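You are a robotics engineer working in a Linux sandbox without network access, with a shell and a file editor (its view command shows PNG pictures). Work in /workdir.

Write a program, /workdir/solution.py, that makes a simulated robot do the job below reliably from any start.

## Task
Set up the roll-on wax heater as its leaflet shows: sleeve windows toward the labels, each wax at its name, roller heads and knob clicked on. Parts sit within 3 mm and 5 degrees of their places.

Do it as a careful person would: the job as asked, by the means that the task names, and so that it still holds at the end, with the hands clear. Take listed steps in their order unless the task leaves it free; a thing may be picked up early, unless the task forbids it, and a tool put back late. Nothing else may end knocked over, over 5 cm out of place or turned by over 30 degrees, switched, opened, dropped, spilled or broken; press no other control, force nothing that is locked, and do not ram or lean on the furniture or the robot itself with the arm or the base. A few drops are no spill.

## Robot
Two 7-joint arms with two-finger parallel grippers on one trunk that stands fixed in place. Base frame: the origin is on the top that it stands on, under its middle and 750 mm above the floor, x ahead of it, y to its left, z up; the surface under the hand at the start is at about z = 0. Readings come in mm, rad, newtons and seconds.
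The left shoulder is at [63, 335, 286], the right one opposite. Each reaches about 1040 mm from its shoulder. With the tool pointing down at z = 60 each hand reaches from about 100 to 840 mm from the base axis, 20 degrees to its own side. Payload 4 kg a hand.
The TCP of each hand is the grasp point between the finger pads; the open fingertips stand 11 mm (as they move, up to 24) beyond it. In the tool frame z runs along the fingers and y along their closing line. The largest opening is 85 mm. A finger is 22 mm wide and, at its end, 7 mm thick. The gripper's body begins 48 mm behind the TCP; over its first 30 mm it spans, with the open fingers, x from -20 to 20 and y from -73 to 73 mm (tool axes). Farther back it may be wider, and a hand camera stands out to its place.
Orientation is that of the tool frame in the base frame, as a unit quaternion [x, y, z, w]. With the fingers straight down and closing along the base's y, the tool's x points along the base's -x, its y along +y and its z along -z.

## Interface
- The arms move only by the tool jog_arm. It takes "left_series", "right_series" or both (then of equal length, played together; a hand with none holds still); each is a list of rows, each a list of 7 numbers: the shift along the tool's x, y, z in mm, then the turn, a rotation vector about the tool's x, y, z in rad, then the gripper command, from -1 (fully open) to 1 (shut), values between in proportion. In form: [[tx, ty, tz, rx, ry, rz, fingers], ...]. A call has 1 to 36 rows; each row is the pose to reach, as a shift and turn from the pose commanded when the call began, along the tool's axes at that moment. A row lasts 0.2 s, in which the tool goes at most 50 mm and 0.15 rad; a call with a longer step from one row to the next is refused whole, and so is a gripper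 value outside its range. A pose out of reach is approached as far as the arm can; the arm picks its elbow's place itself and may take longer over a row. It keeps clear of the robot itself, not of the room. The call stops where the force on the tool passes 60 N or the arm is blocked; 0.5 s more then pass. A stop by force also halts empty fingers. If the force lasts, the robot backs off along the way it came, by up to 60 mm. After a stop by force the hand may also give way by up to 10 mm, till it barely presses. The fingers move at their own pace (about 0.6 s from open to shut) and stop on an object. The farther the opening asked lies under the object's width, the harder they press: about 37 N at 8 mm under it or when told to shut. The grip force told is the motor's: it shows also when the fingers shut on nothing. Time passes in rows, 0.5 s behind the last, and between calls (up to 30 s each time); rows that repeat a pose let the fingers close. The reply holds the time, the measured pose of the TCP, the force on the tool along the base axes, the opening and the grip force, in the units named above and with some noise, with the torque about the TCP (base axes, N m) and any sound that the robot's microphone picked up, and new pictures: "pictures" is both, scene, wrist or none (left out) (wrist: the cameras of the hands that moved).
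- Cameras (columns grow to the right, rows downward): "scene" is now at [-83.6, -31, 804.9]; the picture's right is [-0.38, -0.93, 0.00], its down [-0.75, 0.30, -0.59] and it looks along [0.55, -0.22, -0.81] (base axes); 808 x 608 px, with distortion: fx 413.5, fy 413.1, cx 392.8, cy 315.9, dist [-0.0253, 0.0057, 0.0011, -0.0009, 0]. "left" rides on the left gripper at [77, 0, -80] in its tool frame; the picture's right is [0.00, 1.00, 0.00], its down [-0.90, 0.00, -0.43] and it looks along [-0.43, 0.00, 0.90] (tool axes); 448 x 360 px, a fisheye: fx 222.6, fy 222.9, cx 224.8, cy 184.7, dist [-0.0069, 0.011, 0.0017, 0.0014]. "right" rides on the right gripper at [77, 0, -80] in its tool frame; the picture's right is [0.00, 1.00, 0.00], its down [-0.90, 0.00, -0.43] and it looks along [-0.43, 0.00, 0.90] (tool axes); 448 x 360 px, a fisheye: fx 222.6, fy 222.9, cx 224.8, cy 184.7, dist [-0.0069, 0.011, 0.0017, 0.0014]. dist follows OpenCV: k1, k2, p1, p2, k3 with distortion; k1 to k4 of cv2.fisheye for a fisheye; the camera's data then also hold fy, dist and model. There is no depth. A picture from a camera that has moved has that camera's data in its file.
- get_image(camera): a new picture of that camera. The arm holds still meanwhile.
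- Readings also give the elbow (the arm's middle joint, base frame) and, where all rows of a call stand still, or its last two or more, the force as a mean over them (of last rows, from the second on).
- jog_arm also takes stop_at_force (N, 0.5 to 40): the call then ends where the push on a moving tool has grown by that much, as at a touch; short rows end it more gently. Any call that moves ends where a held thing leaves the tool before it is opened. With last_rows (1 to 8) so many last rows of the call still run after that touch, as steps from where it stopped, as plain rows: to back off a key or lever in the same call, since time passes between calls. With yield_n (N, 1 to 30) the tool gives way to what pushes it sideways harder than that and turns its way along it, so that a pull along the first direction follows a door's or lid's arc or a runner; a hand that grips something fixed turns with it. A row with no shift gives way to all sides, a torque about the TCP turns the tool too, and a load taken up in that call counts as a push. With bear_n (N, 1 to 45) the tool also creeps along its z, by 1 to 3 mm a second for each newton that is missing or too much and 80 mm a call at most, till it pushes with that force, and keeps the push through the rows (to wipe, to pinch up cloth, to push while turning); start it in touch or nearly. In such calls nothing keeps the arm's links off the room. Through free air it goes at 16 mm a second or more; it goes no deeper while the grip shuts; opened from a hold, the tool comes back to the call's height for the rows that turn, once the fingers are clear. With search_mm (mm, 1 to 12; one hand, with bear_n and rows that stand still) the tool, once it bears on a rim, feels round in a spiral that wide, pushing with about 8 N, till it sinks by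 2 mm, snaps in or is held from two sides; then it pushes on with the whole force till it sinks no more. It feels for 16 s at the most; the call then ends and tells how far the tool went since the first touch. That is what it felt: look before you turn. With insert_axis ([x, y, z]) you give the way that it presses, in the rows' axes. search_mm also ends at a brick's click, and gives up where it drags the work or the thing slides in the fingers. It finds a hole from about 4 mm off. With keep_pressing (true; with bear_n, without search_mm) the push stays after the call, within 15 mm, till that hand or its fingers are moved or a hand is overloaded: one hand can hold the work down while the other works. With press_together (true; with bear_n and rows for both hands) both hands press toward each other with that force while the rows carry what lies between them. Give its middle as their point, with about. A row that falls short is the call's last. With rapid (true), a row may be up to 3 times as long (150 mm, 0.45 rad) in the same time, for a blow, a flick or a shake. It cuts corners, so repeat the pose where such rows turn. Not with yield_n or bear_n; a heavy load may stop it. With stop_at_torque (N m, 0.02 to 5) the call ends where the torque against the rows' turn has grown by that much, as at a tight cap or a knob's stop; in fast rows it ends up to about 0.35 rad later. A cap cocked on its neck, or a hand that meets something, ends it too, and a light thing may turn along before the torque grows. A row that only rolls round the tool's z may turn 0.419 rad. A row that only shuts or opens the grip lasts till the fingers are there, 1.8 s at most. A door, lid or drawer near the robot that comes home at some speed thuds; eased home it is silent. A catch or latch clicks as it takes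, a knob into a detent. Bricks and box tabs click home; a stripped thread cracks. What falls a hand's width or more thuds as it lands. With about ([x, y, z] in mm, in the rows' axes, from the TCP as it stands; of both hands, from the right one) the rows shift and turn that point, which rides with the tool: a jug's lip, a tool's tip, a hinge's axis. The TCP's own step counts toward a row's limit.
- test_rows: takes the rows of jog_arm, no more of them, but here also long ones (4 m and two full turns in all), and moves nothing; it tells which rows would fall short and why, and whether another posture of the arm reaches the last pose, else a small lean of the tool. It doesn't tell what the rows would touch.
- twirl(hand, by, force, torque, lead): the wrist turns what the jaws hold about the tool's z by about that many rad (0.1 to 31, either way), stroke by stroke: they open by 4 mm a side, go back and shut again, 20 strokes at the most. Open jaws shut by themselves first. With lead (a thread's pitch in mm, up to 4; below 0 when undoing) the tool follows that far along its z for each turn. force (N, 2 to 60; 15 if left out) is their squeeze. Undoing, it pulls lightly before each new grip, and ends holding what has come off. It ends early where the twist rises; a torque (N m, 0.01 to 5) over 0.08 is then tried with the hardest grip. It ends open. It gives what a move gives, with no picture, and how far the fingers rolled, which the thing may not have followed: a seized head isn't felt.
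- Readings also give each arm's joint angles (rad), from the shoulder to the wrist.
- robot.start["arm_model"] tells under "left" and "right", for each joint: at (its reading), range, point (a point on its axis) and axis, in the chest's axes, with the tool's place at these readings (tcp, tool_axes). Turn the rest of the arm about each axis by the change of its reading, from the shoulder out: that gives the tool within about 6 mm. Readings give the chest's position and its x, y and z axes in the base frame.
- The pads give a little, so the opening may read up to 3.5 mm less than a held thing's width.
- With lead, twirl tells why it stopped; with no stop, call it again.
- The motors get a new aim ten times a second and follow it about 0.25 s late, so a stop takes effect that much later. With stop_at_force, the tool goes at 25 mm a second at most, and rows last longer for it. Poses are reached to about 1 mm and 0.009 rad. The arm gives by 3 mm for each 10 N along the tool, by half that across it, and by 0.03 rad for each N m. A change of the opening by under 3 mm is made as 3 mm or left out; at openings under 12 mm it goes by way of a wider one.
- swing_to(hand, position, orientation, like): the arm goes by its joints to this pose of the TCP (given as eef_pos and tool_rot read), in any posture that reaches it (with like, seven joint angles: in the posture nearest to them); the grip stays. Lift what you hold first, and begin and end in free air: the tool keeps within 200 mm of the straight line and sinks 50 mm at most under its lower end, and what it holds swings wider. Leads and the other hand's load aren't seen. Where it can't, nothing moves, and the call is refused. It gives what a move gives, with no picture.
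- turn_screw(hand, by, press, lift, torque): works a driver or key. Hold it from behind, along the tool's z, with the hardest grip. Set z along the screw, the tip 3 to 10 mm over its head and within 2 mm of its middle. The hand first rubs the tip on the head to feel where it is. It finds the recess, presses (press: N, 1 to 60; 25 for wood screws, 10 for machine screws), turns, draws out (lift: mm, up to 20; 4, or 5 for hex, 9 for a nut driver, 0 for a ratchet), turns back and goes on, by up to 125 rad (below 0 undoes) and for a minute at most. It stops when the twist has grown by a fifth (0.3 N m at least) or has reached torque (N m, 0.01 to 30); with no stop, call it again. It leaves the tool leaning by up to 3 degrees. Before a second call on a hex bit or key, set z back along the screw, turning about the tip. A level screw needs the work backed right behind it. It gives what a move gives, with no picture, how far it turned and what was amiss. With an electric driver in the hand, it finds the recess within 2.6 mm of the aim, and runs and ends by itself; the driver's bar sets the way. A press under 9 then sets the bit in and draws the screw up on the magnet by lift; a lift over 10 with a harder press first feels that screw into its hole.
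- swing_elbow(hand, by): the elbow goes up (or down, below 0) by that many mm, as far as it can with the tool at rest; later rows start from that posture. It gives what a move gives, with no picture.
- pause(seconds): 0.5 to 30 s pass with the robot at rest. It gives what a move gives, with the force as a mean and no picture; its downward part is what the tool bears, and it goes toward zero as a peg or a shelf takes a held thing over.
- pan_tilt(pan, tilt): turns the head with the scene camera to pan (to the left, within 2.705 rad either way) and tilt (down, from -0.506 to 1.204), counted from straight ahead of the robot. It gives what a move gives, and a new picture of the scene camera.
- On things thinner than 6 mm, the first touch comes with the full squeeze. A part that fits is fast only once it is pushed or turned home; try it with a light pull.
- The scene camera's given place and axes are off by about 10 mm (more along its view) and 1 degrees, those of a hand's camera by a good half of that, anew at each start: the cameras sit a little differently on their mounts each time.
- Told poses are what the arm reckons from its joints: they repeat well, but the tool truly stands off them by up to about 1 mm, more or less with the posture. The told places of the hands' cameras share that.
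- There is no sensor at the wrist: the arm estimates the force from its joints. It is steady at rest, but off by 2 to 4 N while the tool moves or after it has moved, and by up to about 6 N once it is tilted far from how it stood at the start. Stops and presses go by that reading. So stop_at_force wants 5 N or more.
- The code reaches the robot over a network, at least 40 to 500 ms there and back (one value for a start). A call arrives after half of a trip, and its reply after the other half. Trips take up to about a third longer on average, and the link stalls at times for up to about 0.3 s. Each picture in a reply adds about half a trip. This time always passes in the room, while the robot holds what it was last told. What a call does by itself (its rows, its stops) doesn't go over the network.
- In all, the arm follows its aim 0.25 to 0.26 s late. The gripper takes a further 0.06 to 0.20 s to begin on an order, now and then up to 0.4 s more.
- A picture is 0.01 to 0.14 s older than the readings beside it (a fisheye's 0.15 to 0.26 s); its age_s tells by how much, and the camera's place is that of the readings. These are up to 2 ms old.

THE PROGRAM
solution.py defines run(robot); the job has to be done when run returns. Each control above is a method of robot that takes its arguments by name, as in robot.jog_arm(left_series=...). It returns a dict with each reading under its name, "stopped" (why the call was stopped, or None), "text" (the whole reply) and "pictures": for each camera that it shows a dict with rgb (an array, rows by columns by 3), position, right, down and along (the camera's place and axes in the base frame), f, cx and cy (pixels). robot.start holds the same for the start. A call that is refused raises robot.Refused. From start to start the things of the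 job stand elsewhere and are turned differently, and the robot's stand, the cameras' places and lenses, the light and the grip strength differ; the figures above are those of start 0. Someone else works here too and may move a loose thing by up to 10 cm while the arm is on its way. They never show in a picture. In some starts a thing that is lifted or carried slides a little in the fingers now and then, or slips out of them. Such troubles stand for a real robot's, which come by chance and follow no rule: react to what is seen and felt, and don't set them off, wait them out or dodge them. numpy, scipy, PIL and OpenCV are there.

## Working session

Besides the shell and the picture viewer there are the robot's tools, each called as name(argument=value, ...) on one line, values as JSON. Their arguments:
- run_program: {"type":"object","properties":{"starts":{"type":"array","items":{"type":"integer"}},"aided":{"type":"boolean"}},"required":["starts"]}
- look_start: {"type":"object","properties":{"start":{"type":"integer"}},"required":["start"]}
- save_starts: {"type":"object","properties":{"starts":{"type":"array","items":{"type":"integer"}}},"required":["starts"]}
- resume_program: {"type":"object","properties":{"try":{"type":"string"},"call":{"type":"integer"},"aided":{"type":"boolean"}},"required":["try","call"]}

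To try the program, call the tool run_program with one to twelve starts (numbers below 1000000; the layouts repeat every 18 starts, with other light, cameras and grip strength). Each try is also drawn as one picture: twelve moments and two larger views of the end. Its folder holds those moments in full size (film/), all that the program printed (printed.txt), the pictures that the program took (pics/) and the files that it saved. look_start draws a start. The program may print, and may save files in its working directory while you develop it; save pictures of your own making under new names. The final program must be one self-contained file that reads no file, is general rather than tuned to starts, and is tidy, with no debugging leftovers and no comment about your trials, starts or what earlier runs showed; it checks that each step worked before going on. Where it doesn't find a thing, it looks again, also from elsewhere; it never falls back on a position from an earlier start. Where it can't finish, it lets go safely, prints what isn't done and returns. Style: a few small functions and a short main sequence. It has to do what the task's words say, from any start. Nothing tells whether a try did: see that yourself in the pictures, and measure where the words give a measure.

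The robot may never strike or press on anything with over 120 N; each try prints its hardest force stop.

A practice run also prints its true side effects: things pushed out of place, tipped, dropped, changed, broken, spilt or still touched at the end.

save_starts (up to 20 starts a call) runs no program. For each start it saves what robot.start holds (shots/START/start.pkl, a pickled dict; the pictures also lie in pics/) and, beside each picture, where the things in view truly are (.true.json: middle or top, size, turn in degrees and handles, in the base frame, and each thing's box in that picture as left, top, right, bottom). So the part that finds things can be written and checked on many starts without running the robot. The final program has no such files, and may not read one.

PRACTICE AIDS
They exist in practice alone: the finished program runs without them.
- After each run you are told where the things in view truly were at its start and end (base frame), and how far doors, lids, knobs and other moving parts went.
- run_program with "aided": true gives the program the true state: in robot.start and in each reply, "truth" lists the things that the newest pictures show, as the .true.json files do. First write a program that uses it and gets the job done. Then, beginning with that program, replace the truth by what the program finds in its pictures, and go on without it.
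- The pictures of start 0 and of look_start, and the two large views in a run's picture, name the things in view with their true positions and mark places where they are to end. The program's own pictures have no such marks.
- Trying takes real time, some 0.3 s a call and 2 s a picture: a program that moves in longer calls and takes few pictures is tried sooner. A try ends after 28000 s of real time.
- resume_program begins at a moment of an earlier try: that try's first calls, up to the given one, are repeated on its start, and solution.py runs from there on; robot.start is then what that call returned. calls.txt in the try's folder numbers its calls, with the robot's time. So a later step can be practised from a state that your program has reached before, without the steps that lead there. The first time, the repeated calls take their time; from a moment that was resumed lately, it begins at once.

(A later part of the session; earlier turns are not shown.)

View /workdir/tmp/g1.png

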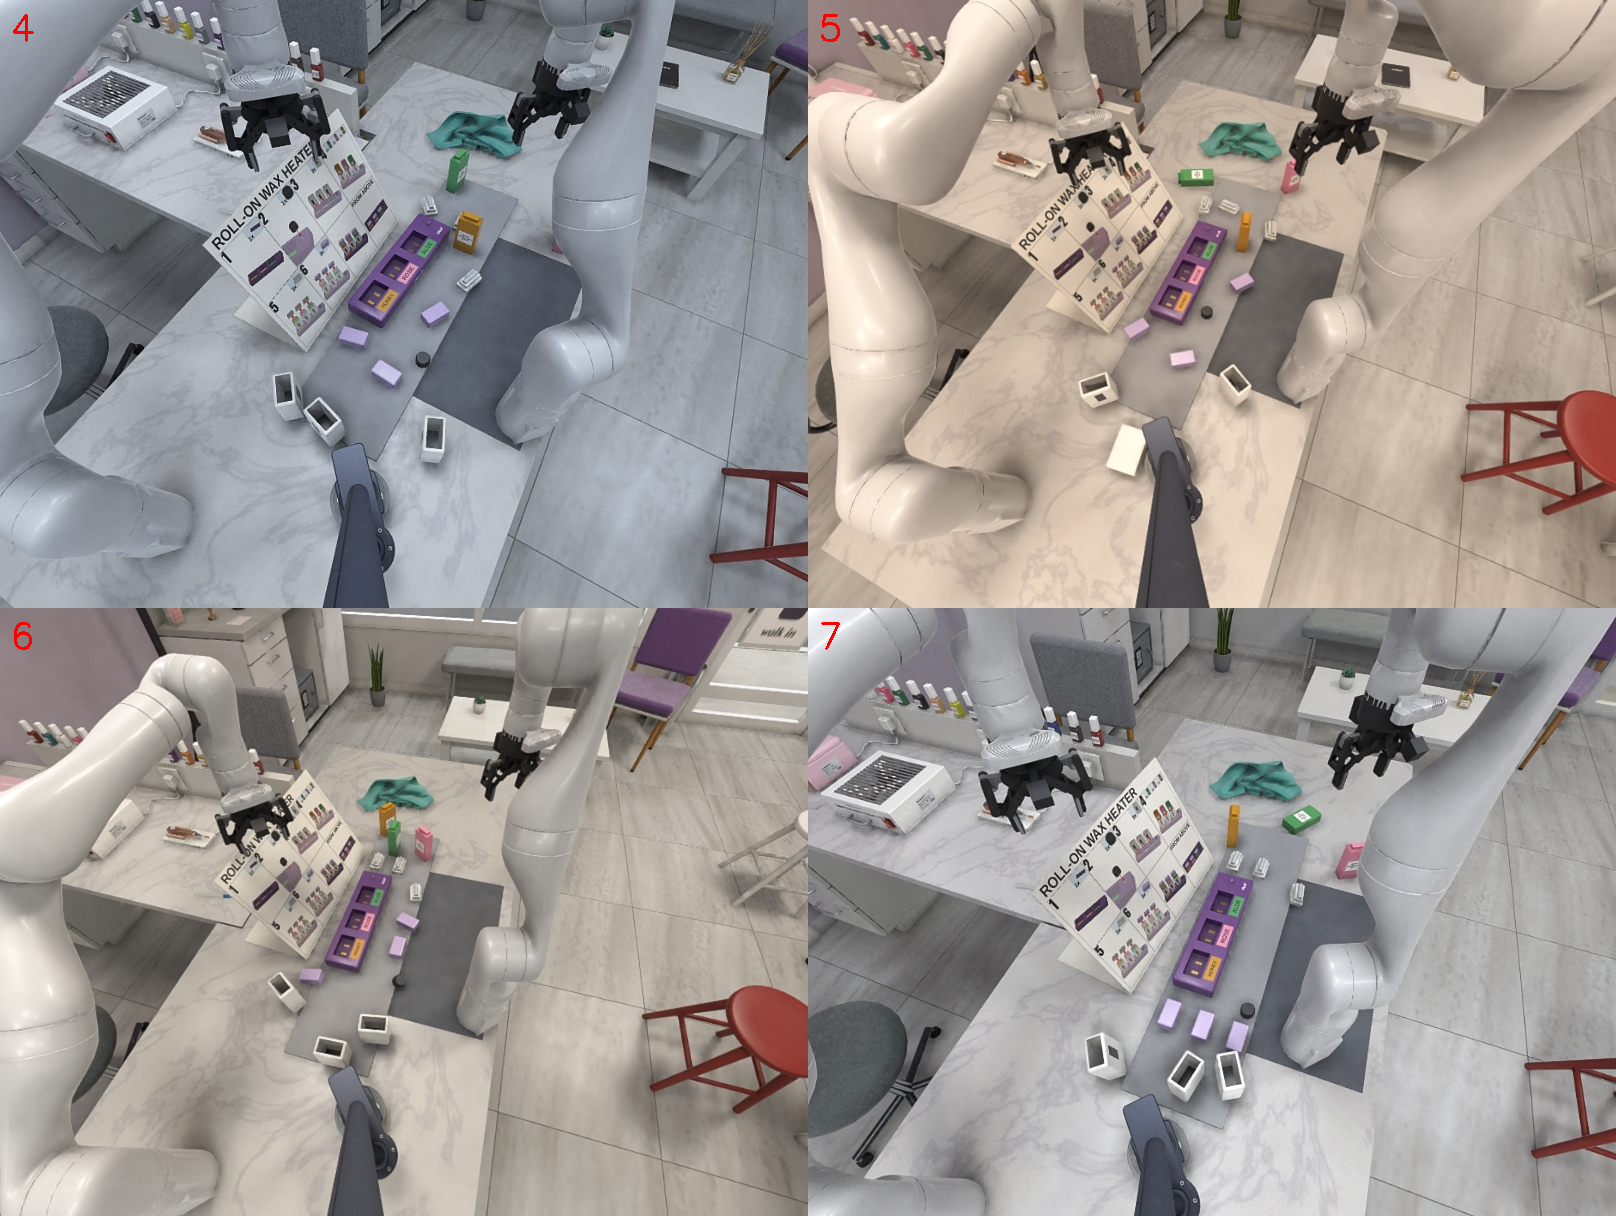

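View /workdir/tmp/g2.png

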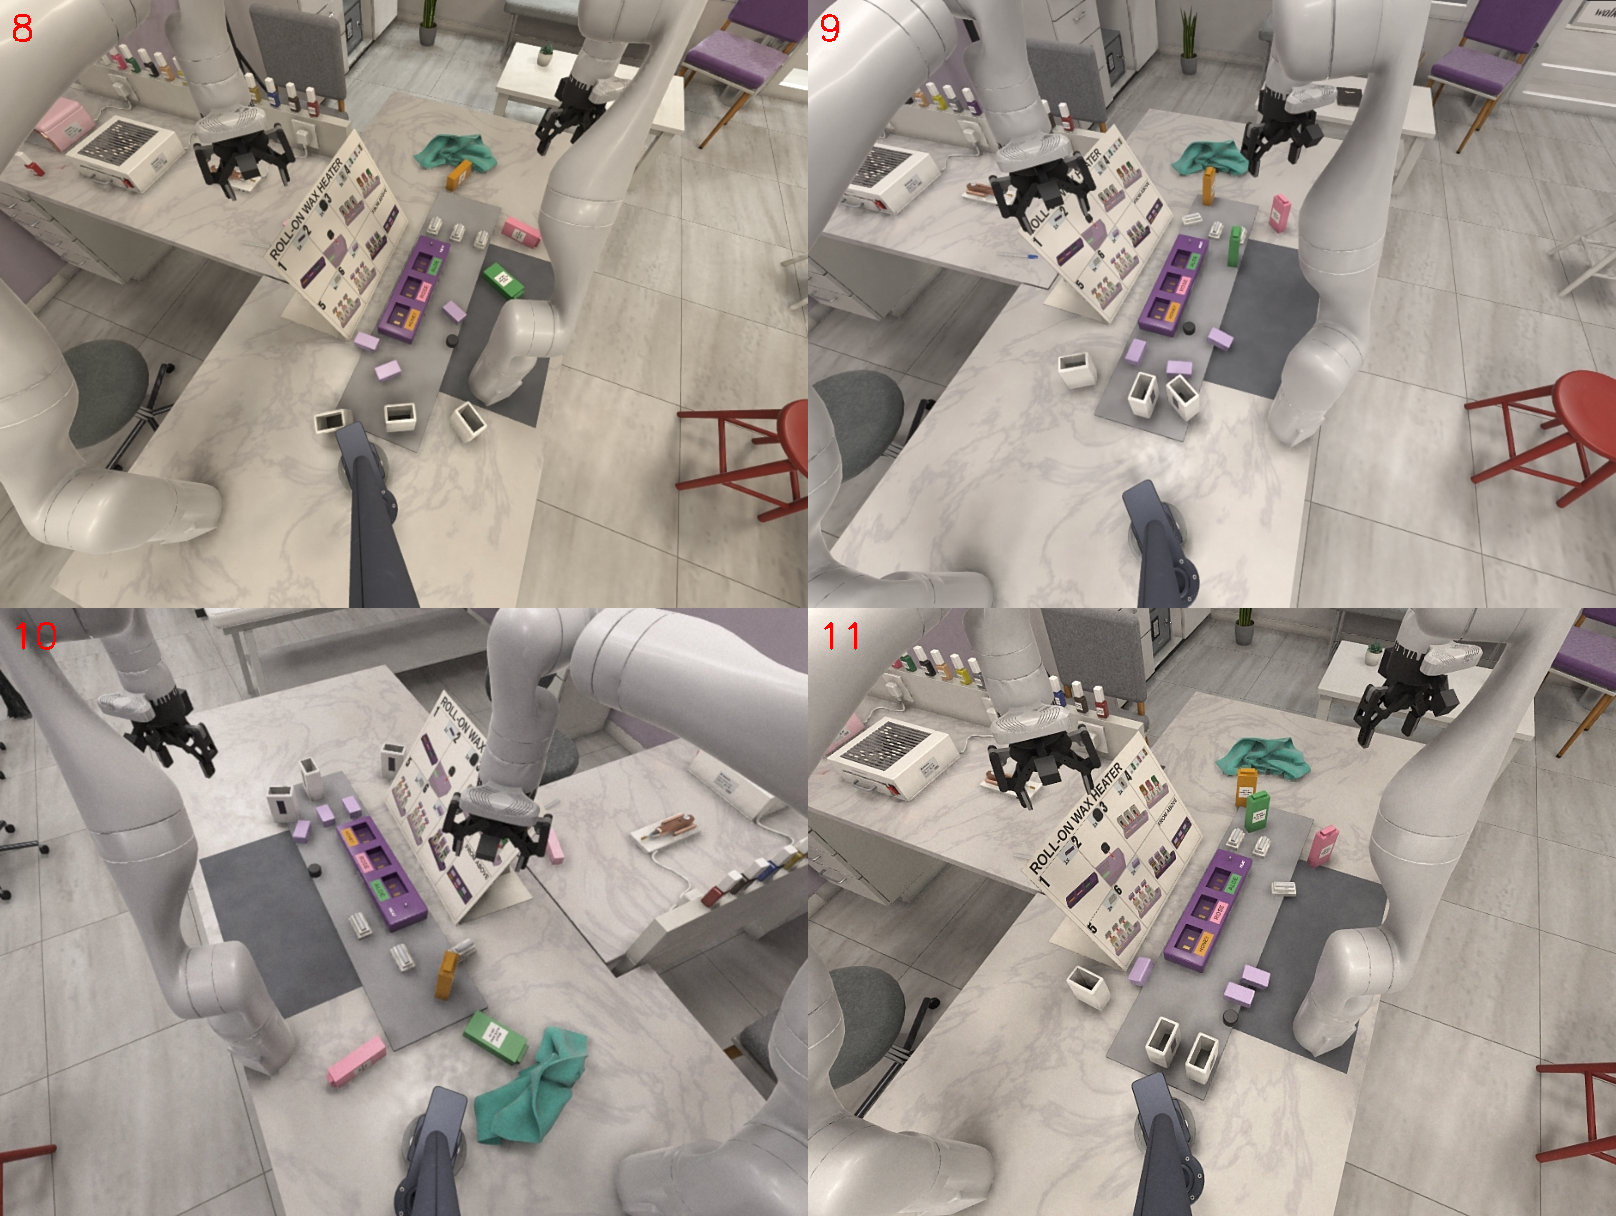

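View /workdir/tmp/g3.png

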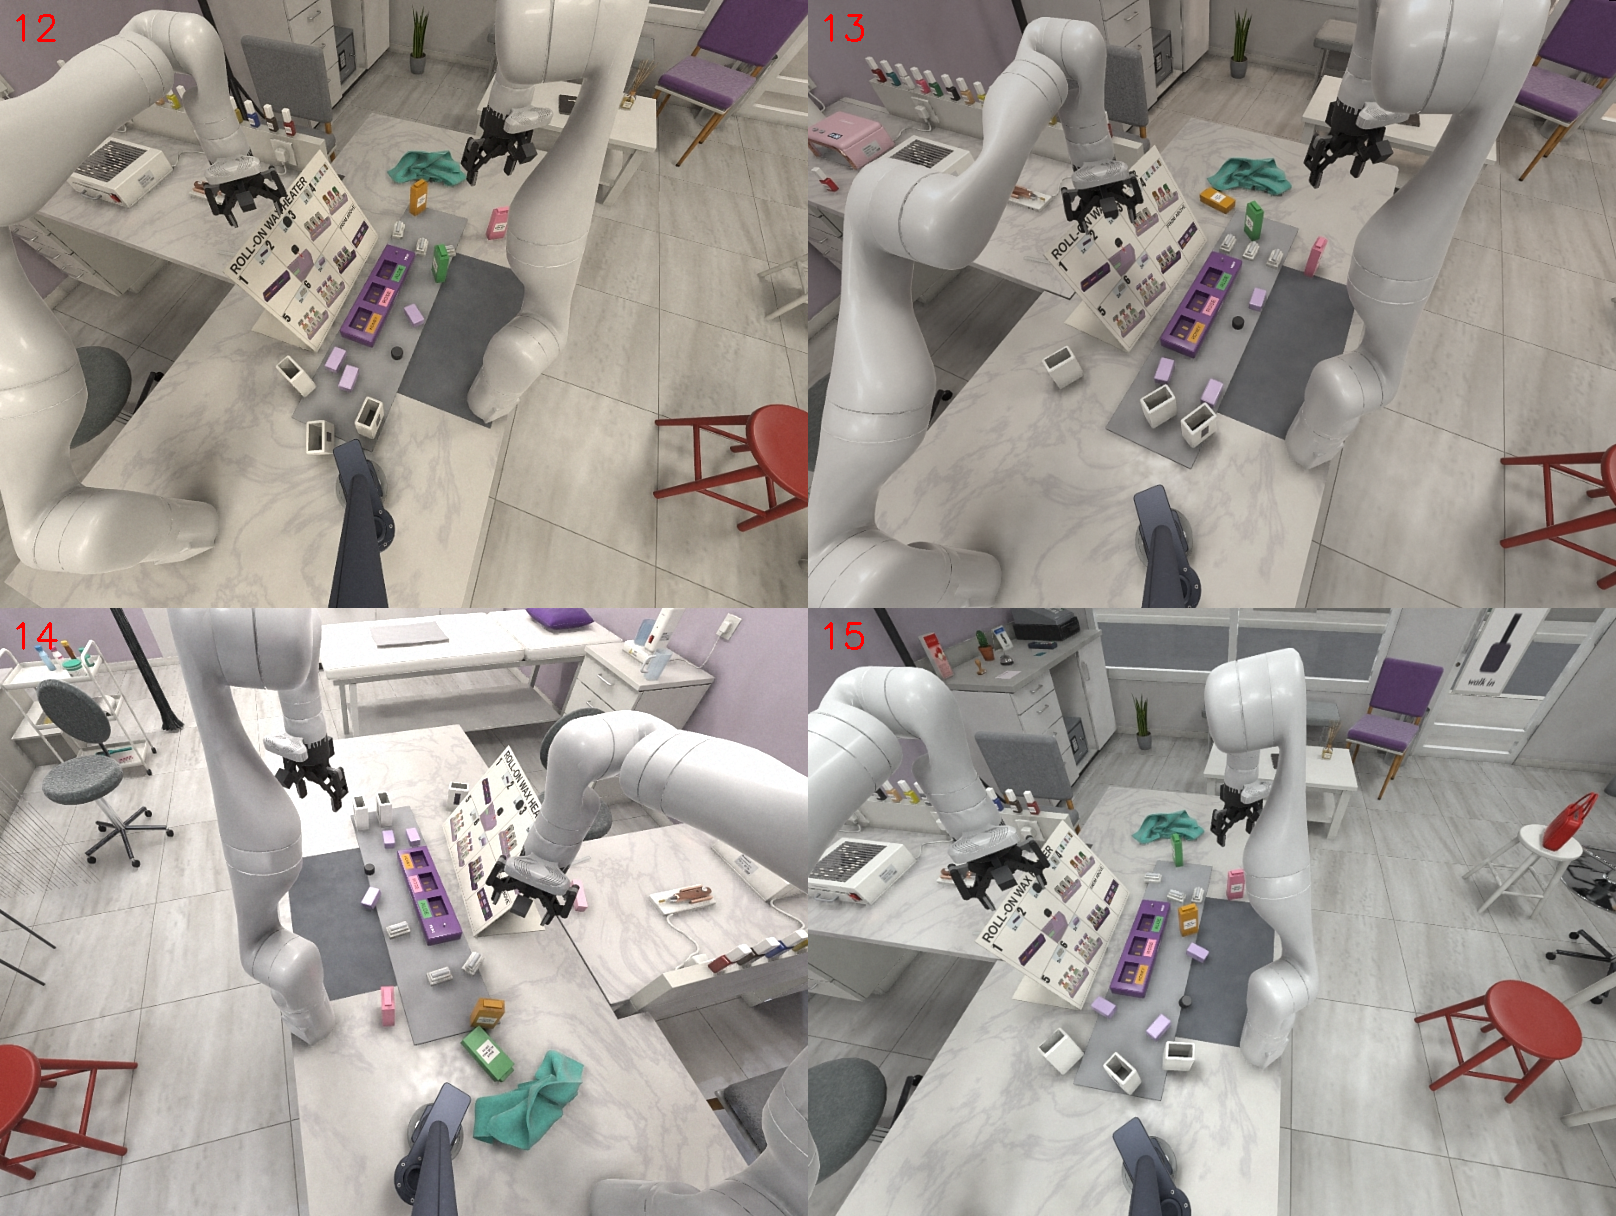

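View /workdir/tmp/g4.png

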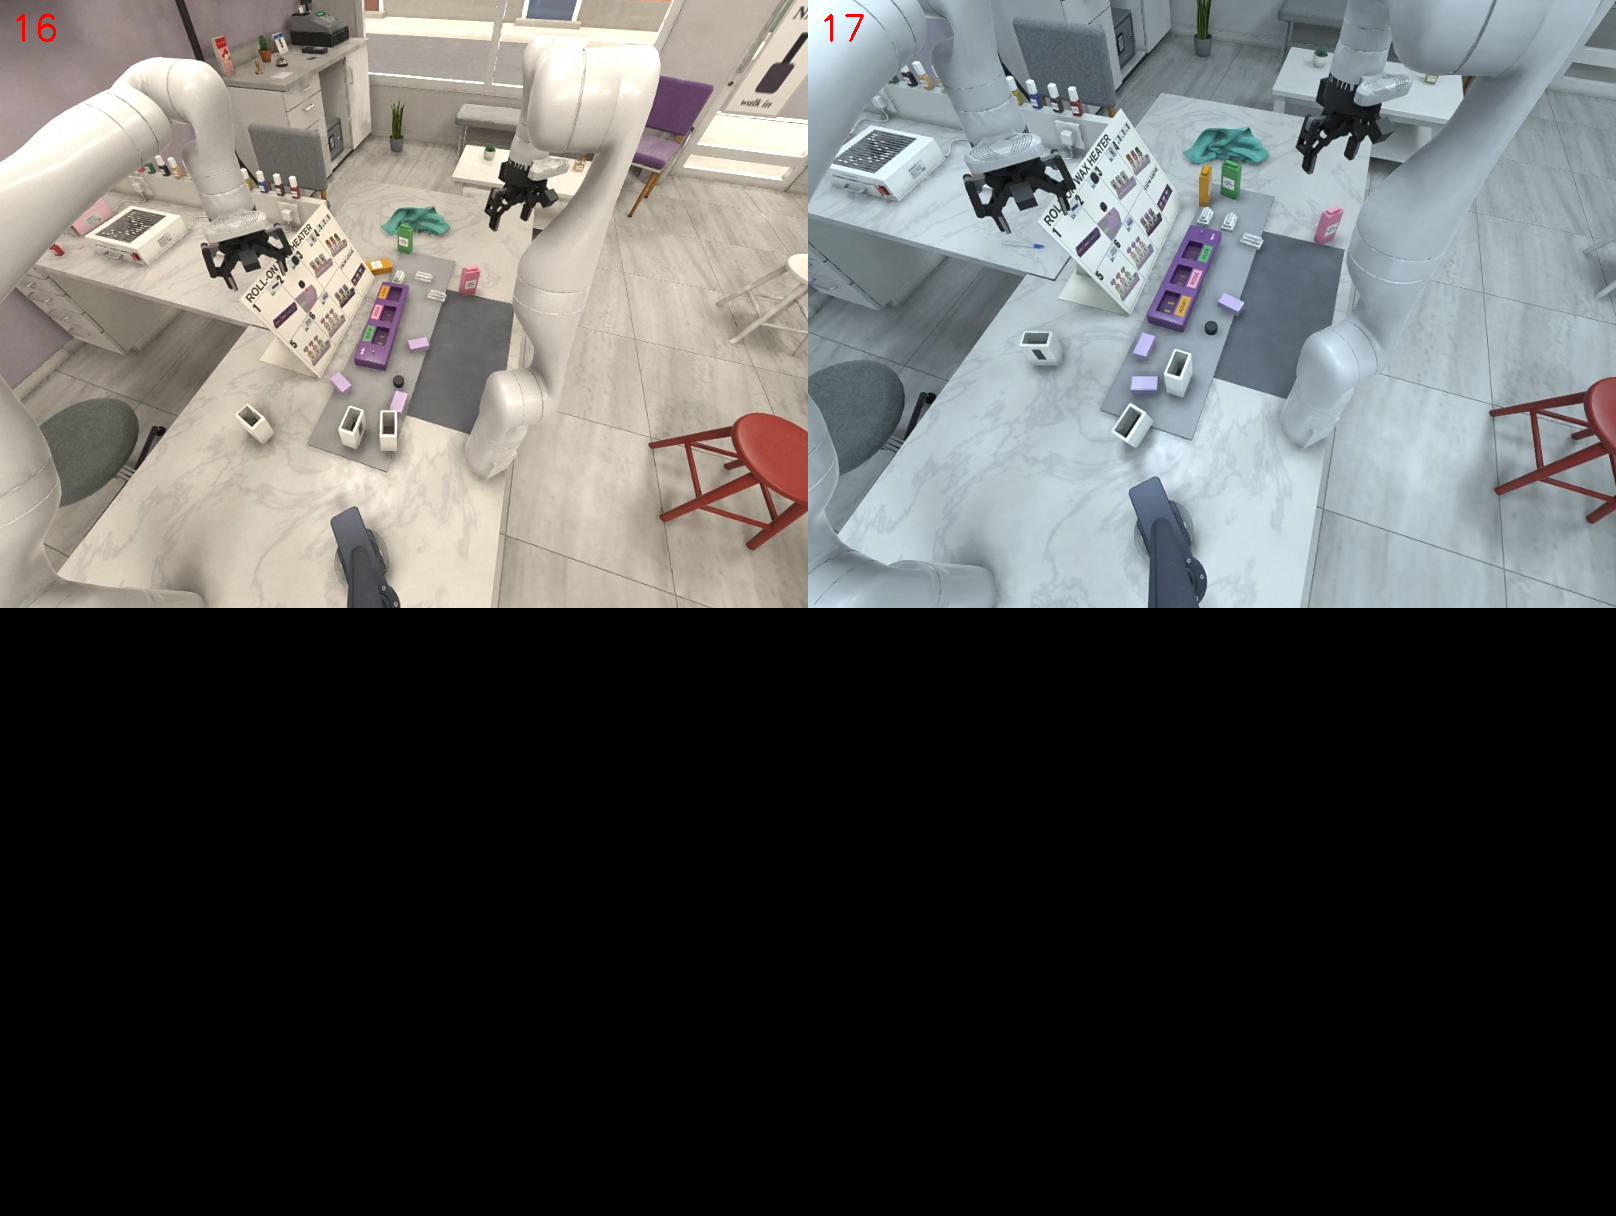

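```bash
cd /workdir; mkdir -p dev; cat > dev/base.py <<'EOF'
import numpy as np, cv2, pickle
from scipy.spatial.transform import Rotation as Rot

def unit(v):
    v=np.asarray(v,float); return v/np.linalg.norm(v)
def Rz(a): return Rot.from_rotvec([0,0,a]).as_matrix()
DOWN=np.diag([-1.,1,-1])
class Arm:
    def __init__(s,robot,side):
        s.r=robot; s.side=side; s.g=-1; s.take(robot.start); s.sync()
    def take(s,rep):
        s.rep=rep
        s.p=np.array(rep[s.side+'_eef_pos'],float); s.R=Rot.from_quat(rep[s.side+'_tool_rot']).as_matrix()
        s.q=np.array(rep[s.side+'_joint angles']); s.F=np.array(rep[s.side+'_contact_force']); s.gap=rep[s.side+'_finger_gap']
        return rep
    def sync(s): s.cp,s.cR=s.p.copy(),s.R.copy()
    def go(s,p=None,R=None,g=None,step=40,turn=0.12,hold=0,**kw):
        p=s.cp if p is None else np.array(p,float); R=s.cR if R is None else R
        if g is not None: s.g=g
        while True:
            d=s.cR.T@(p-s.cp); w=Rot.from_matrix(s.cR.T@R).as_rotvec()
            n=max(1,int(np.ceil(max(np.linalg.norm(d)/step,np.linalg.norm(w)/turn))))
            m=min(n,36-hold)
            rows=[[*(d*k/n),*(w*k/n),s.g] for k in range(1,m+1)]
            rows+=[rows[-1]]*hold
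            rep=s.take(s.r.jog_arm(**{s.side+'_series':[[float(x) for x in r] for r in rows]},**kw))
            if rep['stopped']: 
                print('STOP',rep['stopped']); s.sync(); return rep
            s.cp=s.cp+s.cR@(d*m/n); s.cR=s.cR@Rot.from_rotvec(w*m/n).as_matrix()
            if m==n: return rep
    def swing(s,p,R,like=None):
        kw={} if like is None else {'like':[float(x) for x in like]}
        rep=s.take(s.r.swing_to(hand=s.side,position=[float(x) for x in p],orientation=[float(x) for x in Rot.from_matrix(R).as_quat()],**kw)); s.sync(); return rep
    def cam_pose(s,target,dirn,dist,up):
        # camera looks along dirn at target; tool x roughly along 'up'
        a=unit(dirn); x=unit(np.array(up,float)-a*np.dot(up,a))
        C=np.column_stack([x,np.cross(a,x),a])
        R=C@Rot.from_rotvec([0,np.arcsin(.43),0]).as_matrix()
        c=np.array(target,float)-a*dist
        return c-R@np.array([77,0,-80.]),R
    def pic(s):
        return s.r.get_image(camera=s.side)
EOF
cat > dev/e1.py <<'EOF'
def run(robot):
    A=Arm(robot,'right'); L=Arm(robot,'left')
    L.go([400,300,400])
    n=unit([-.72*.85,-.69*.85,.5]); ex=np.array([.695,-.719,0]); ey=np.cross(n,ex)
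    c=np.array([571,-106,133.])+np.array([-.72,-.69,0])*25
    print(ey)
    for u,v,d in [(0,20,300),(-140,60,190),(-40,60,190),(50,60,190),(140,60,190),(110,-30,200),(0,-30,200),(-110,-30,200)]:
        p,R=A.cam_pose(c+ex*u+ey*v,-n,d,[0,0,-1])
        p,R=A.cam_pose(c+ex*u+ey*v,-n,d,[0,0,1])
        print(p.round(),R.round(2).tolist())
        if u==0 and v==20:
            r=A.swing(p,R); print(r['text'])
        else: A.go(p,R)
        r=A.pic(); print(A.p,A.q)
    print(r['text'])
EOF
cat dev/base.py dev/e1.py > solution.py
```

```text
(no output)
```

run_program(starts=[0], aided=true)

```text
start 0: the program crashed; ended at 3 s after 2 calls; force stops 0; side effects: none; picture: runs/002_start0/film.png
truly, at the start (base frame, mm): heater dock middle [496.0, -281.0, 32.0], turned -45.0 degrees; heating sleeve middle [187.0, -156.0, 52.0], turned 122.0 degrees; honey roll-on cartridge middle [505.0, -488.0, 63.0], turned -19.0 degrees; roller cover middle [325.0, -254.0, 20.0], turned 103.0 degrees; heating sleeve middle [237.0, -81.0, 52.0], turned -45.0 degrees; rose roll-on cartridge middle [760.0, -655.0, 13.0], turned -91.0 degrees; roller cover middle [272.0, -185.0, 20.0], turned -62.0 degrees; heating sleeve middle [269.0, 6.0, 52.0], turned -165.0 degrees; aloe roll-on cartridge middle [368.0, -451.0, 13.0], turned -84.0 degrees; roller cover middle [347.0, -131.0, 20.0], turned -16.0 degrees; roller head middle [562.0, -540.0, 23.0], turned -55.0 degrees; roller head middle [642.0, -492.0, 23.0], turned -63.0 degrees; roller head middle [689.0, -437.0, 23.0], turned -79.0 degrees; heat knob middle [392.0, -288.0, 18.0], turned 68.0 degrees; wax heater leaflet middle [571.0, -106.0, 133.0], turned -46.0 degrees; wax board middle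 [467.0, -311.0, 4.0], turned -45.0 degrees
truly, at the end (base frame, mm): heater dock middle [496.0, -281.0, 32.0], turned -45.0 degrees; heating sleeve middle [187.0, -156.0, 52.0], turned 122.0 degrees; honey roll-on cartridge middle [505.0, -488.0, 63.0], turned -19.0 degrees; roller cover middle [325.0, -254.0, 20.0], turned 103.0 degrees; heating sleeve middle [237.0, -81.0, 52.0], turned -45.0 degrees; rose roll-on cartridge middle [760.0, -655.0, 13.0], turned -91.0 degrees; roller cover middle [272.0, -185.0, 20.0], turned -62.0 degrees; heating sleeve middle [269.0, 6.0, 52.0], turned -165.0 degrees; aloe roll-on cartridge middle [368.0, -451.0, 13.0], turned -84.0 degrees; roller cover middle [347.0, -131.0, 20.0], turned -16.0 degrees; roller head middle [562.0, -540.0, 23.0], turned -55.0 degrees; roller head middle [642.0, -492.0, 23.0], turned -63.0 degrees; roller head middle [689.0, -437.0, 23.0], turned -79.0 degrees; heat knob middle [392.0, -288.0, 18.0], turned 68.0 degrees; wax board middle [467.0, -311.0, 4.0], turned -45.0 degrees
[0.36529455 0.35310113 0.86130816]
[ 426. -245.  219.] [[0.06, 0.69, 0.72], [0.06, -0.72, 0.69], [1.0, 0.0, -0.09]]
Traceback (most recent call last):
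  File "solution.py", line 54, in run
    r=A.swing(p,R); print(r['text'])
  File "solution.py", line 33, in swing
    rep=s.take(s.r.swing_to(hand=s.side,position=[float(x) for x in p],orientation=[float(x) for x in Rot.from_matrix(R).as_quat()],**kw)); s.sync(); return rep
               ~~~~~~~~~~~~^^^^^^^^^^^^^^^^^^^^^^^^^^^^^^^^^^^^^^^^^^^^^^^^^^^^^^^^^^^^^^^^^^^^^^^^^^^^^^^^^^^^^^^^^^^^^^^^^^^^^^^^^^^^^^
Refused: it found no way there; nothing moved
```

```bash
cd /workdir; cat > dev/e1.py <<'EOF'
def run(robot):
    A=Arm(robot,'right'); L=Arm(robot,'left')
    L.go([400,300,400])
    n=unit([-.72*.75,-.69*.75,.66]); ex=np.array([.695,-.719,0]); ey=np.cross(n,ex)
    c=np.array([571,-106,133.])+np.array([-.72,-.69,0])*25
    for u,v,d in [(0,40,300),(-140,70,210),(-40,70,210),(50,70,210),(140,70,210),(110,0,240),(0,0,240),(-110,0,240)]:
        p,R=A.cam_pose(c+ex*u+ey*v,-n,d,[0,0,-1])
        print(p.round(),R.round(2).tolist())
        A.go(p,R)
        r=A.pic(); print(A.p,A.q)
    print(r['text'])
    A.go(A.cp+[0,0,100])
    Rd=Rz(np.radians(45))@DOWN
    for t,z in [([496,-281],190),([420,-210],130),([496,-281],110),([580,-370],110),([392,-288],80),([640,-480],100),([505,-488],170),([368,-451],100),([320,-200],120),([237,-81],160)]:
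        A.go([A.cp[0],A.cp[1],max(A.cp[2],220)])
        A.go([t[0]-10,t[1]-10,220],Rd)
        A.go([t[0]-10,t[1]-10,z],Rd)
        r=A.pic(); print(A.p,A.q)
    print(r['truth'][:2])
EOF
cat dev/base.py dev/e1.py > solution.py
```

```text
(no output)
```

run_program(starts=[0], aided=true)

```text
start 0: the program ran to its end; ended at 79 s after 58 calls; force stops 0; side effects: none; picture: runs/003_start0/film.png
truly, at the start (base frame, mm): heater dock middle [496.0, -281.0, 32.0], turned -45.0 degrees; heating sleeve middle [187.0, -156.0, 52.0], turned 122.0 degrees; honey roll-on cartridge middle [505.0, -488.0, 63.0], turned -19.0 degrees; roller cover middle [325.0, -254.0, 20.0], turned 103.0 degrees; heating sleeve middle [237.0, -81.0, 52.0], turned -45.0 degrees; rose roll-on cartridge middle [760.0, -655.0, 13.0], turned -91.0 degrees; roller cover middle [272.0, -185.0, 20.0], turned -62.0 degrees; heating sleeve middle [269.0, 6.0, 52.0], turned -165.0 degrees; aloe roll-on cartridge middle [368.0, -451.0, 13.0], turned -84.0 degrees; roller cover middle [347.0, -131.0, 20.0], turned -16.0 degrees; roller head middle [562.0, -540.0, 23.0], turned -55.0 degrees; roller head middle [642.0, -492.0, 23.0], turned -63.0 degrees; roller head middle [689.0, -437.0, 23.0], turned -79.0 degrees; heat knob middle [392.0, -288.0, 18.0], turned 68.0 degrees; wax heater leaflet middle [571.0, -106.0, 133.0], turned -46.0 degrees; wax board middle [467.0, -311.0, 4.0], turned -45.0 degrees
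truly, at the end (base frame, mm): heater dock middle [496.0, -281.0, 32.0], turned -45.0 degrees; heating sleeve middle [187.0, -156.0, 52.0], turned 122.0 degrees; honey roll-on cartridge middle [505.0, -488.0, 63.0], turned -19.0 degrees; roller cover middle [325.0, -254.0, 20.0], turned 103.0 degrees; heating sleeve middle [237.0, -81.0, 52.0], turned -45.0 degrees; rose roll-on cartridge middle [760.0, -655.0, 13.0], turned -91.0 degrees; roller cover middle [272.0, -185.0, 20.0], turned -62.0 degrees; heating sleeve middle [269.0, 6.0, 52.0], turned -165.0 degrees; aloe roll-on cartridge middle [368.0, -451.0, 13.0], turned -84.0 degrees; roller cover middle [347.0, -131.0, 20.0], turned -16.0 degrees; roller head middle [562.0, -540.0, 23.0], turned -55.0 degrees; roller head middle [642.0, -492.0, 23.0], turned -63.0 degrees; roller head middle [689.0, -437.0, 23.0], turned -79.0 degrees; heat knob middle [392.0, -288.0, 18.0], turned 68.0 degrees; wax heater leaflet middle [571.0, -106.0, 133.0], turned -46.0 degrees; wax board middle [467.0, -311.0, 4.0], turned -45.0 degrees
[ 483. -190.  318.] [[-0.66, -0.69, 0.28], [-0.64, 0.72, 0.27], [-0.39, 0.0, -0.92]]
[ 483.2 -190.1  318. ] [ 0.244  0.099  0.091  1.801 -0.293  0.925 -2.4  ]
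[449. -29. 281.] [[-0.66, -0.69, 0.28], [-0.64, 0.72, 0.27], [-0.39, 0.0, -0.92]]
[449.2 -28.8 280.7] [ 0.597  0.208 -0.03   1.796 -0.072  0.742 -2.957]
[ 519. -101.  281.] [[-0.66, -0.69, 0.28], [-0.64, 0.72, 0.27], [-0.39, 0.0, -0.92]]
[ 518.  -100.1  280.8] [ 3.700e-01  2.650e-01 -2.000e-03  1.719e+00 -2.130e-01  7.940e-01
 -2.625e+00]
[ 581. -165.  281.] [[-0.66, -0.69, 0.28], [-0.64, 0.72, 0.27], [-0.39, 0.0, -0.92]]
[ 581.1 -164.8  281.3] [ 0.192  0.361  0.016  1.581 -0.297  0.883 -2.4  ]
[ 644. -230.  281.] [[-0.66, -0.69, 0.28], [-0.64, 0.72, 0.27], [-0.39, 0.0, -0.92]]
[ 643.9 -229.6  280.5] [ 0.049  0.485  0.033  1.384 -0.344  0.998 -2.25 ]
[ 573. -256.  248.] [[-0.66, -0.69, 0.28], [-0.64, 0.72, 0.27], [-0.39, 0.0, -0.92]]
[ 572.9 -255.   248.4] [-0.014  0.358  0.014  1.7   -0.396  0.833 -2.117]
[ 497. -177.  248.] [[-0.66, -0.69, 0.28], [-0.64, 0.72, 0.27], [-0.39, 0.0, -0.92]]
[ 497.2 -177.1  248.1] [ 0.185  0.213 -0.005  1.909 -0.335  0.705 -2.344]
[420. -98. 248.] [[-0.66, -0.69, 0.28], [-0.64, 0.72, 0.27], [-0.39, 0.0, -0.92]]
[420.3 -97.8 247.8] [ 0.447  0.113 -0.054  2.035 -0.168  0.609 -2.754]
taken
[ 486.3 -291.1  189.5] [ 0.157  0.405  0.099  1.751 -0.052  0.991 -2.395]
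[ 410.5 -220.2  129.4] [ 0.347  0.389  0.066  2.032 -0.044  0.724 -2.609]
[ 486.6 -291.3  109.3] [ 0.162  0.532  0.106  1.859 -0.079  0.757 -2.368]
[ 570.  -380.4  110.3] [-0.028  0.679  0.119  1.557 -0.094  0.911 -2.178]
[ 381.8 -298.4   79.4] [ 0.15   0.436  0.072  2.224 -0.066  0.487 -2.382]
[ 630.1 -489.9   99.8] [-0.201  0.855  0.152  1.227 -0.131  1.07  -1.993]
[ 495.2 -497.6  168.9] [-0.257  0.51   0.171  1.655 -0.099  0.988 -1.895]
[ 358.6 -461.2   99.8] [-0.295  0.387  0.157  2.196 -0.108  0.569 -1.824]
[ 310.  -210.2  119.2] [ 0.307  0.265 -0.162  2.304  0.077  0.578 -2.885]
[226.9 -91.  160. ] [ 2.058  0.588  1.587  2.238 -0.7    1.04  -2.421]
[{'name': 'heater dock', 'centre': [496.0, -281.0, 32.0], 'size': [310.0, 90.0, 47.0], 'yaw': -45.0, 'tilt': 0, 'foot_top_z': [8.0, 55.0]}, {'name': 'heating sleeve', 'centre': [187.0, -156.0, 52.0], 'size': [62.0, 38.0, 88.0], 'yaw': 122.0, 'tilt': 0, 'foot_top_z': [8.0, 96.0]}]
```

```bash
cd /workdir; ls runs/003_start0 runs/003_start0/pics; cat runs/003_start0/calls.txt | head -20; cat > dev/mont.py <<'EOF'
import sys,cv2,numpy as np
# mont.py out cols scale rot files...
out,cols,sc,rot=sys.argv[1],int(sys.argv[2]),float(sys.argv[3]),int(sys.argv[4])
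ims=[]
for f in sys.argv[5:]:
    im=cv2.imread(f)
    if rot: im=im[::-1,::-1].copy()
    im=cv2.resize(im,None,fx=sc,fy=sc,interpolation=cv2.INTER_CUBIC if sc>=1 else cv2.INTER_AREA)
    cv2.putText(im,f.split('/')[-1][:-4],(5,15),0,0.5,(0,0,255),1); ims.append(im)
h=max(i.shape[0] for i in ims); w=max(i.shape[1] for i in ims)
ims=[cv2.copyMakeBorder(i,0,h-i.shape[0],0,w-i.shape[1],0) for i in ims]
while len(ims)%cols: ims.append(ims[0]*0)
cv2.imwrite(out,np.vstack([np.hstack(ims[i:i+cols]) for i in range(0,len(ims),cols)]))
EOF
P=$(ls runs/003_start0/pics/*right.png); echo $P; python3 dev/mont.py tmp/a.png 2 2 1 $(echo $P | tr ' ' '\n' | sed -n 2,5p); python3 dev/mont.py tmp/b.png 2 2 1 $(echo $P | tr ' ' '\n' | sed -n 6,9p)
```

```text
runs/003_start0:
calls.txt
film
film.png
pics
printed.txt
solution.py

runs/003_start0/pics:
000_left.json
000_left.png
000_right.json
000_right.png
000_scene.json
000_scene.png
004_right.json
004_right.png
006_right.json
006_right.png
008_right.json
008_right.png
011_right.json
011_right.png
013_right.json
013_right.png
015_right.json
015_right.png
018_right.json
018_right.png
020_right.json
020_right.png
026_right.json
026_right.png
030_right.json
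030_right.png
035_right.json
035_right.png
040_right.json
040_right.png
045_right.json
045_right.png
050_right.json
050_right.png
055_right.json
055_right.png
060_right.json
060_right.png
065_right.json
065_right.png
070_right.json
070_right.png
1 3.0 s jog_arm
2 6.3 s jog_arm
3 6.5 s get_image
4 8.3 s jog_arm
5 8.5 s get_image
6 10.8 s jog_arm
7 11.0 s get_image
8 12.4 s jog_arm
9 12.7 s get_image
10 14.1 s jog_arm
11 14.3 s get_image
12 15.9 s jog_arm
13 16.2 s get_image
14 18.4 s jog_arm
15 18.6 s get_image
16 20.0 s jog_arm
17 20.3 s get_image
18 21.8 s jog_arm
19 22.7 s jog_arm
20 25.1 s jog_arm
runs/003_start0/pics/000_right.png runs/003_start0/pics/004_right.png runs/003_start0/pics/006_right.png runs/003_start0/pics/008_right.png runs/003_start0/pics/011_right.png runs/003_start0/pics/013_right.png runs/003_start0/pics/015_right.png runs/003_start0/pics/018_right.png runs/003_start0/pics/020_right.png runs/003_start0/pics/026_right.png runs/003_start0/pics/030_right.png runs/003_start0/pics/035_right.png runs/003_start0/pics/040_right.png runs/003_start0/pics/045_right.png runs/003_start0/pics/050_right.png runs/003_start0/pics/055_right.png runs/003_start0/pics/060_right.png runs/003_start0/pics/065_right.png runs/003_start0/pics/070_right.png
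```

View /workdir/tmp/a.png

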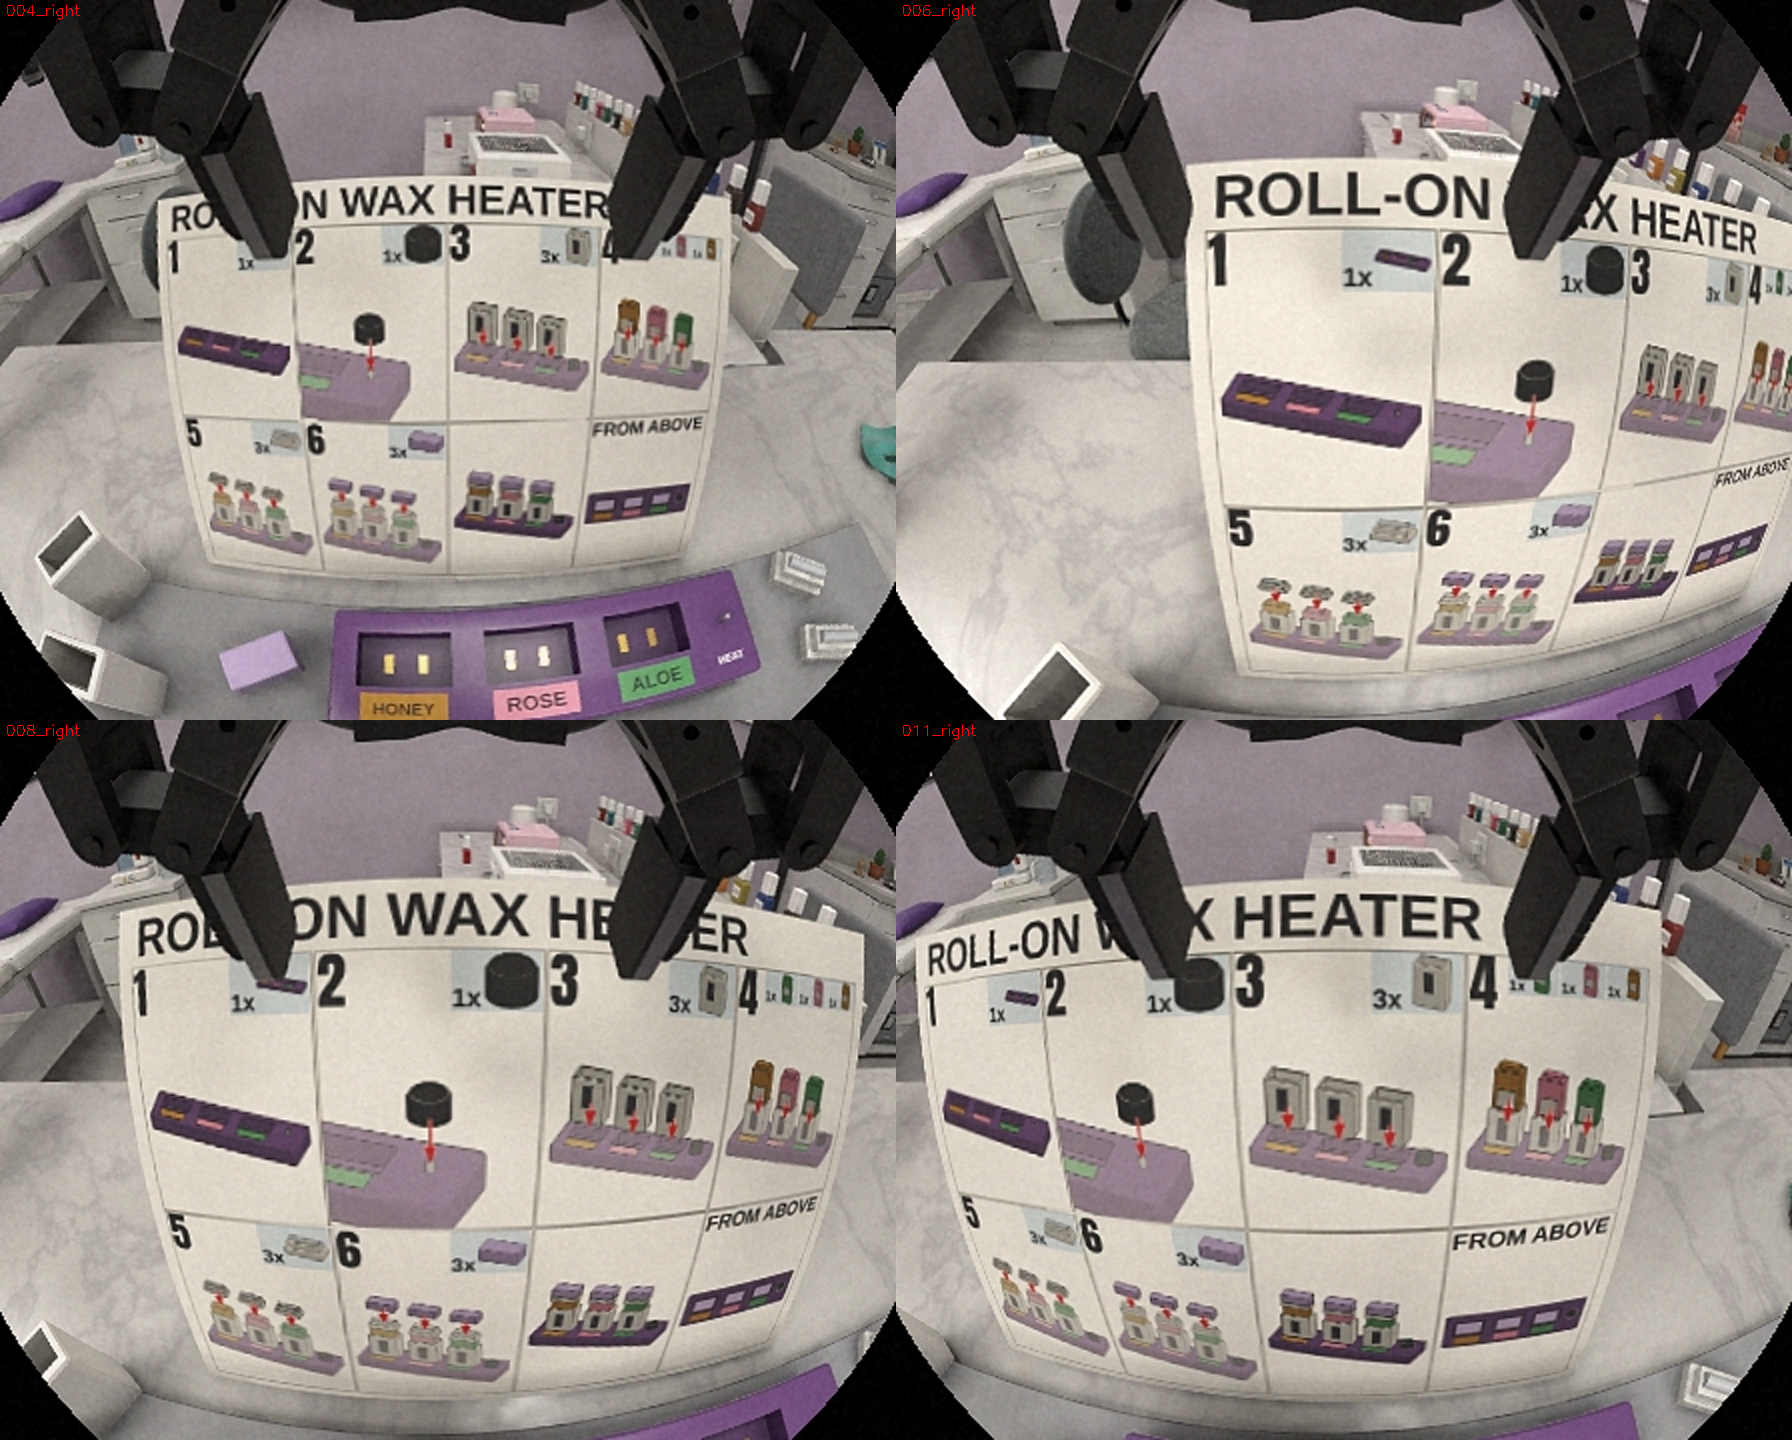

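```bash
cd /workdir; D=runs/003_start0/pics; python3 dev/mont.py tmp/a.png 2 2 1 $D/026_right.png $D/035_right.png $D/040_right.png $D/045_right.png; python3 dev/mont.py tmp/b.png 2 2 1 $D/050_right.png $D/055_right.png $D/060_right.png $D/070_right.png; python3 -c "
import cv2
im=cv2.imread('$D/013_right.png')[::-1,::-1]
cv2.imwrite('tmp/c.png',cv2.resize(im[100:340,60:340],None,fx=4,fy=4,interpolation=cv2.INTER_CUBIC))"
```

```text
(no output)
```

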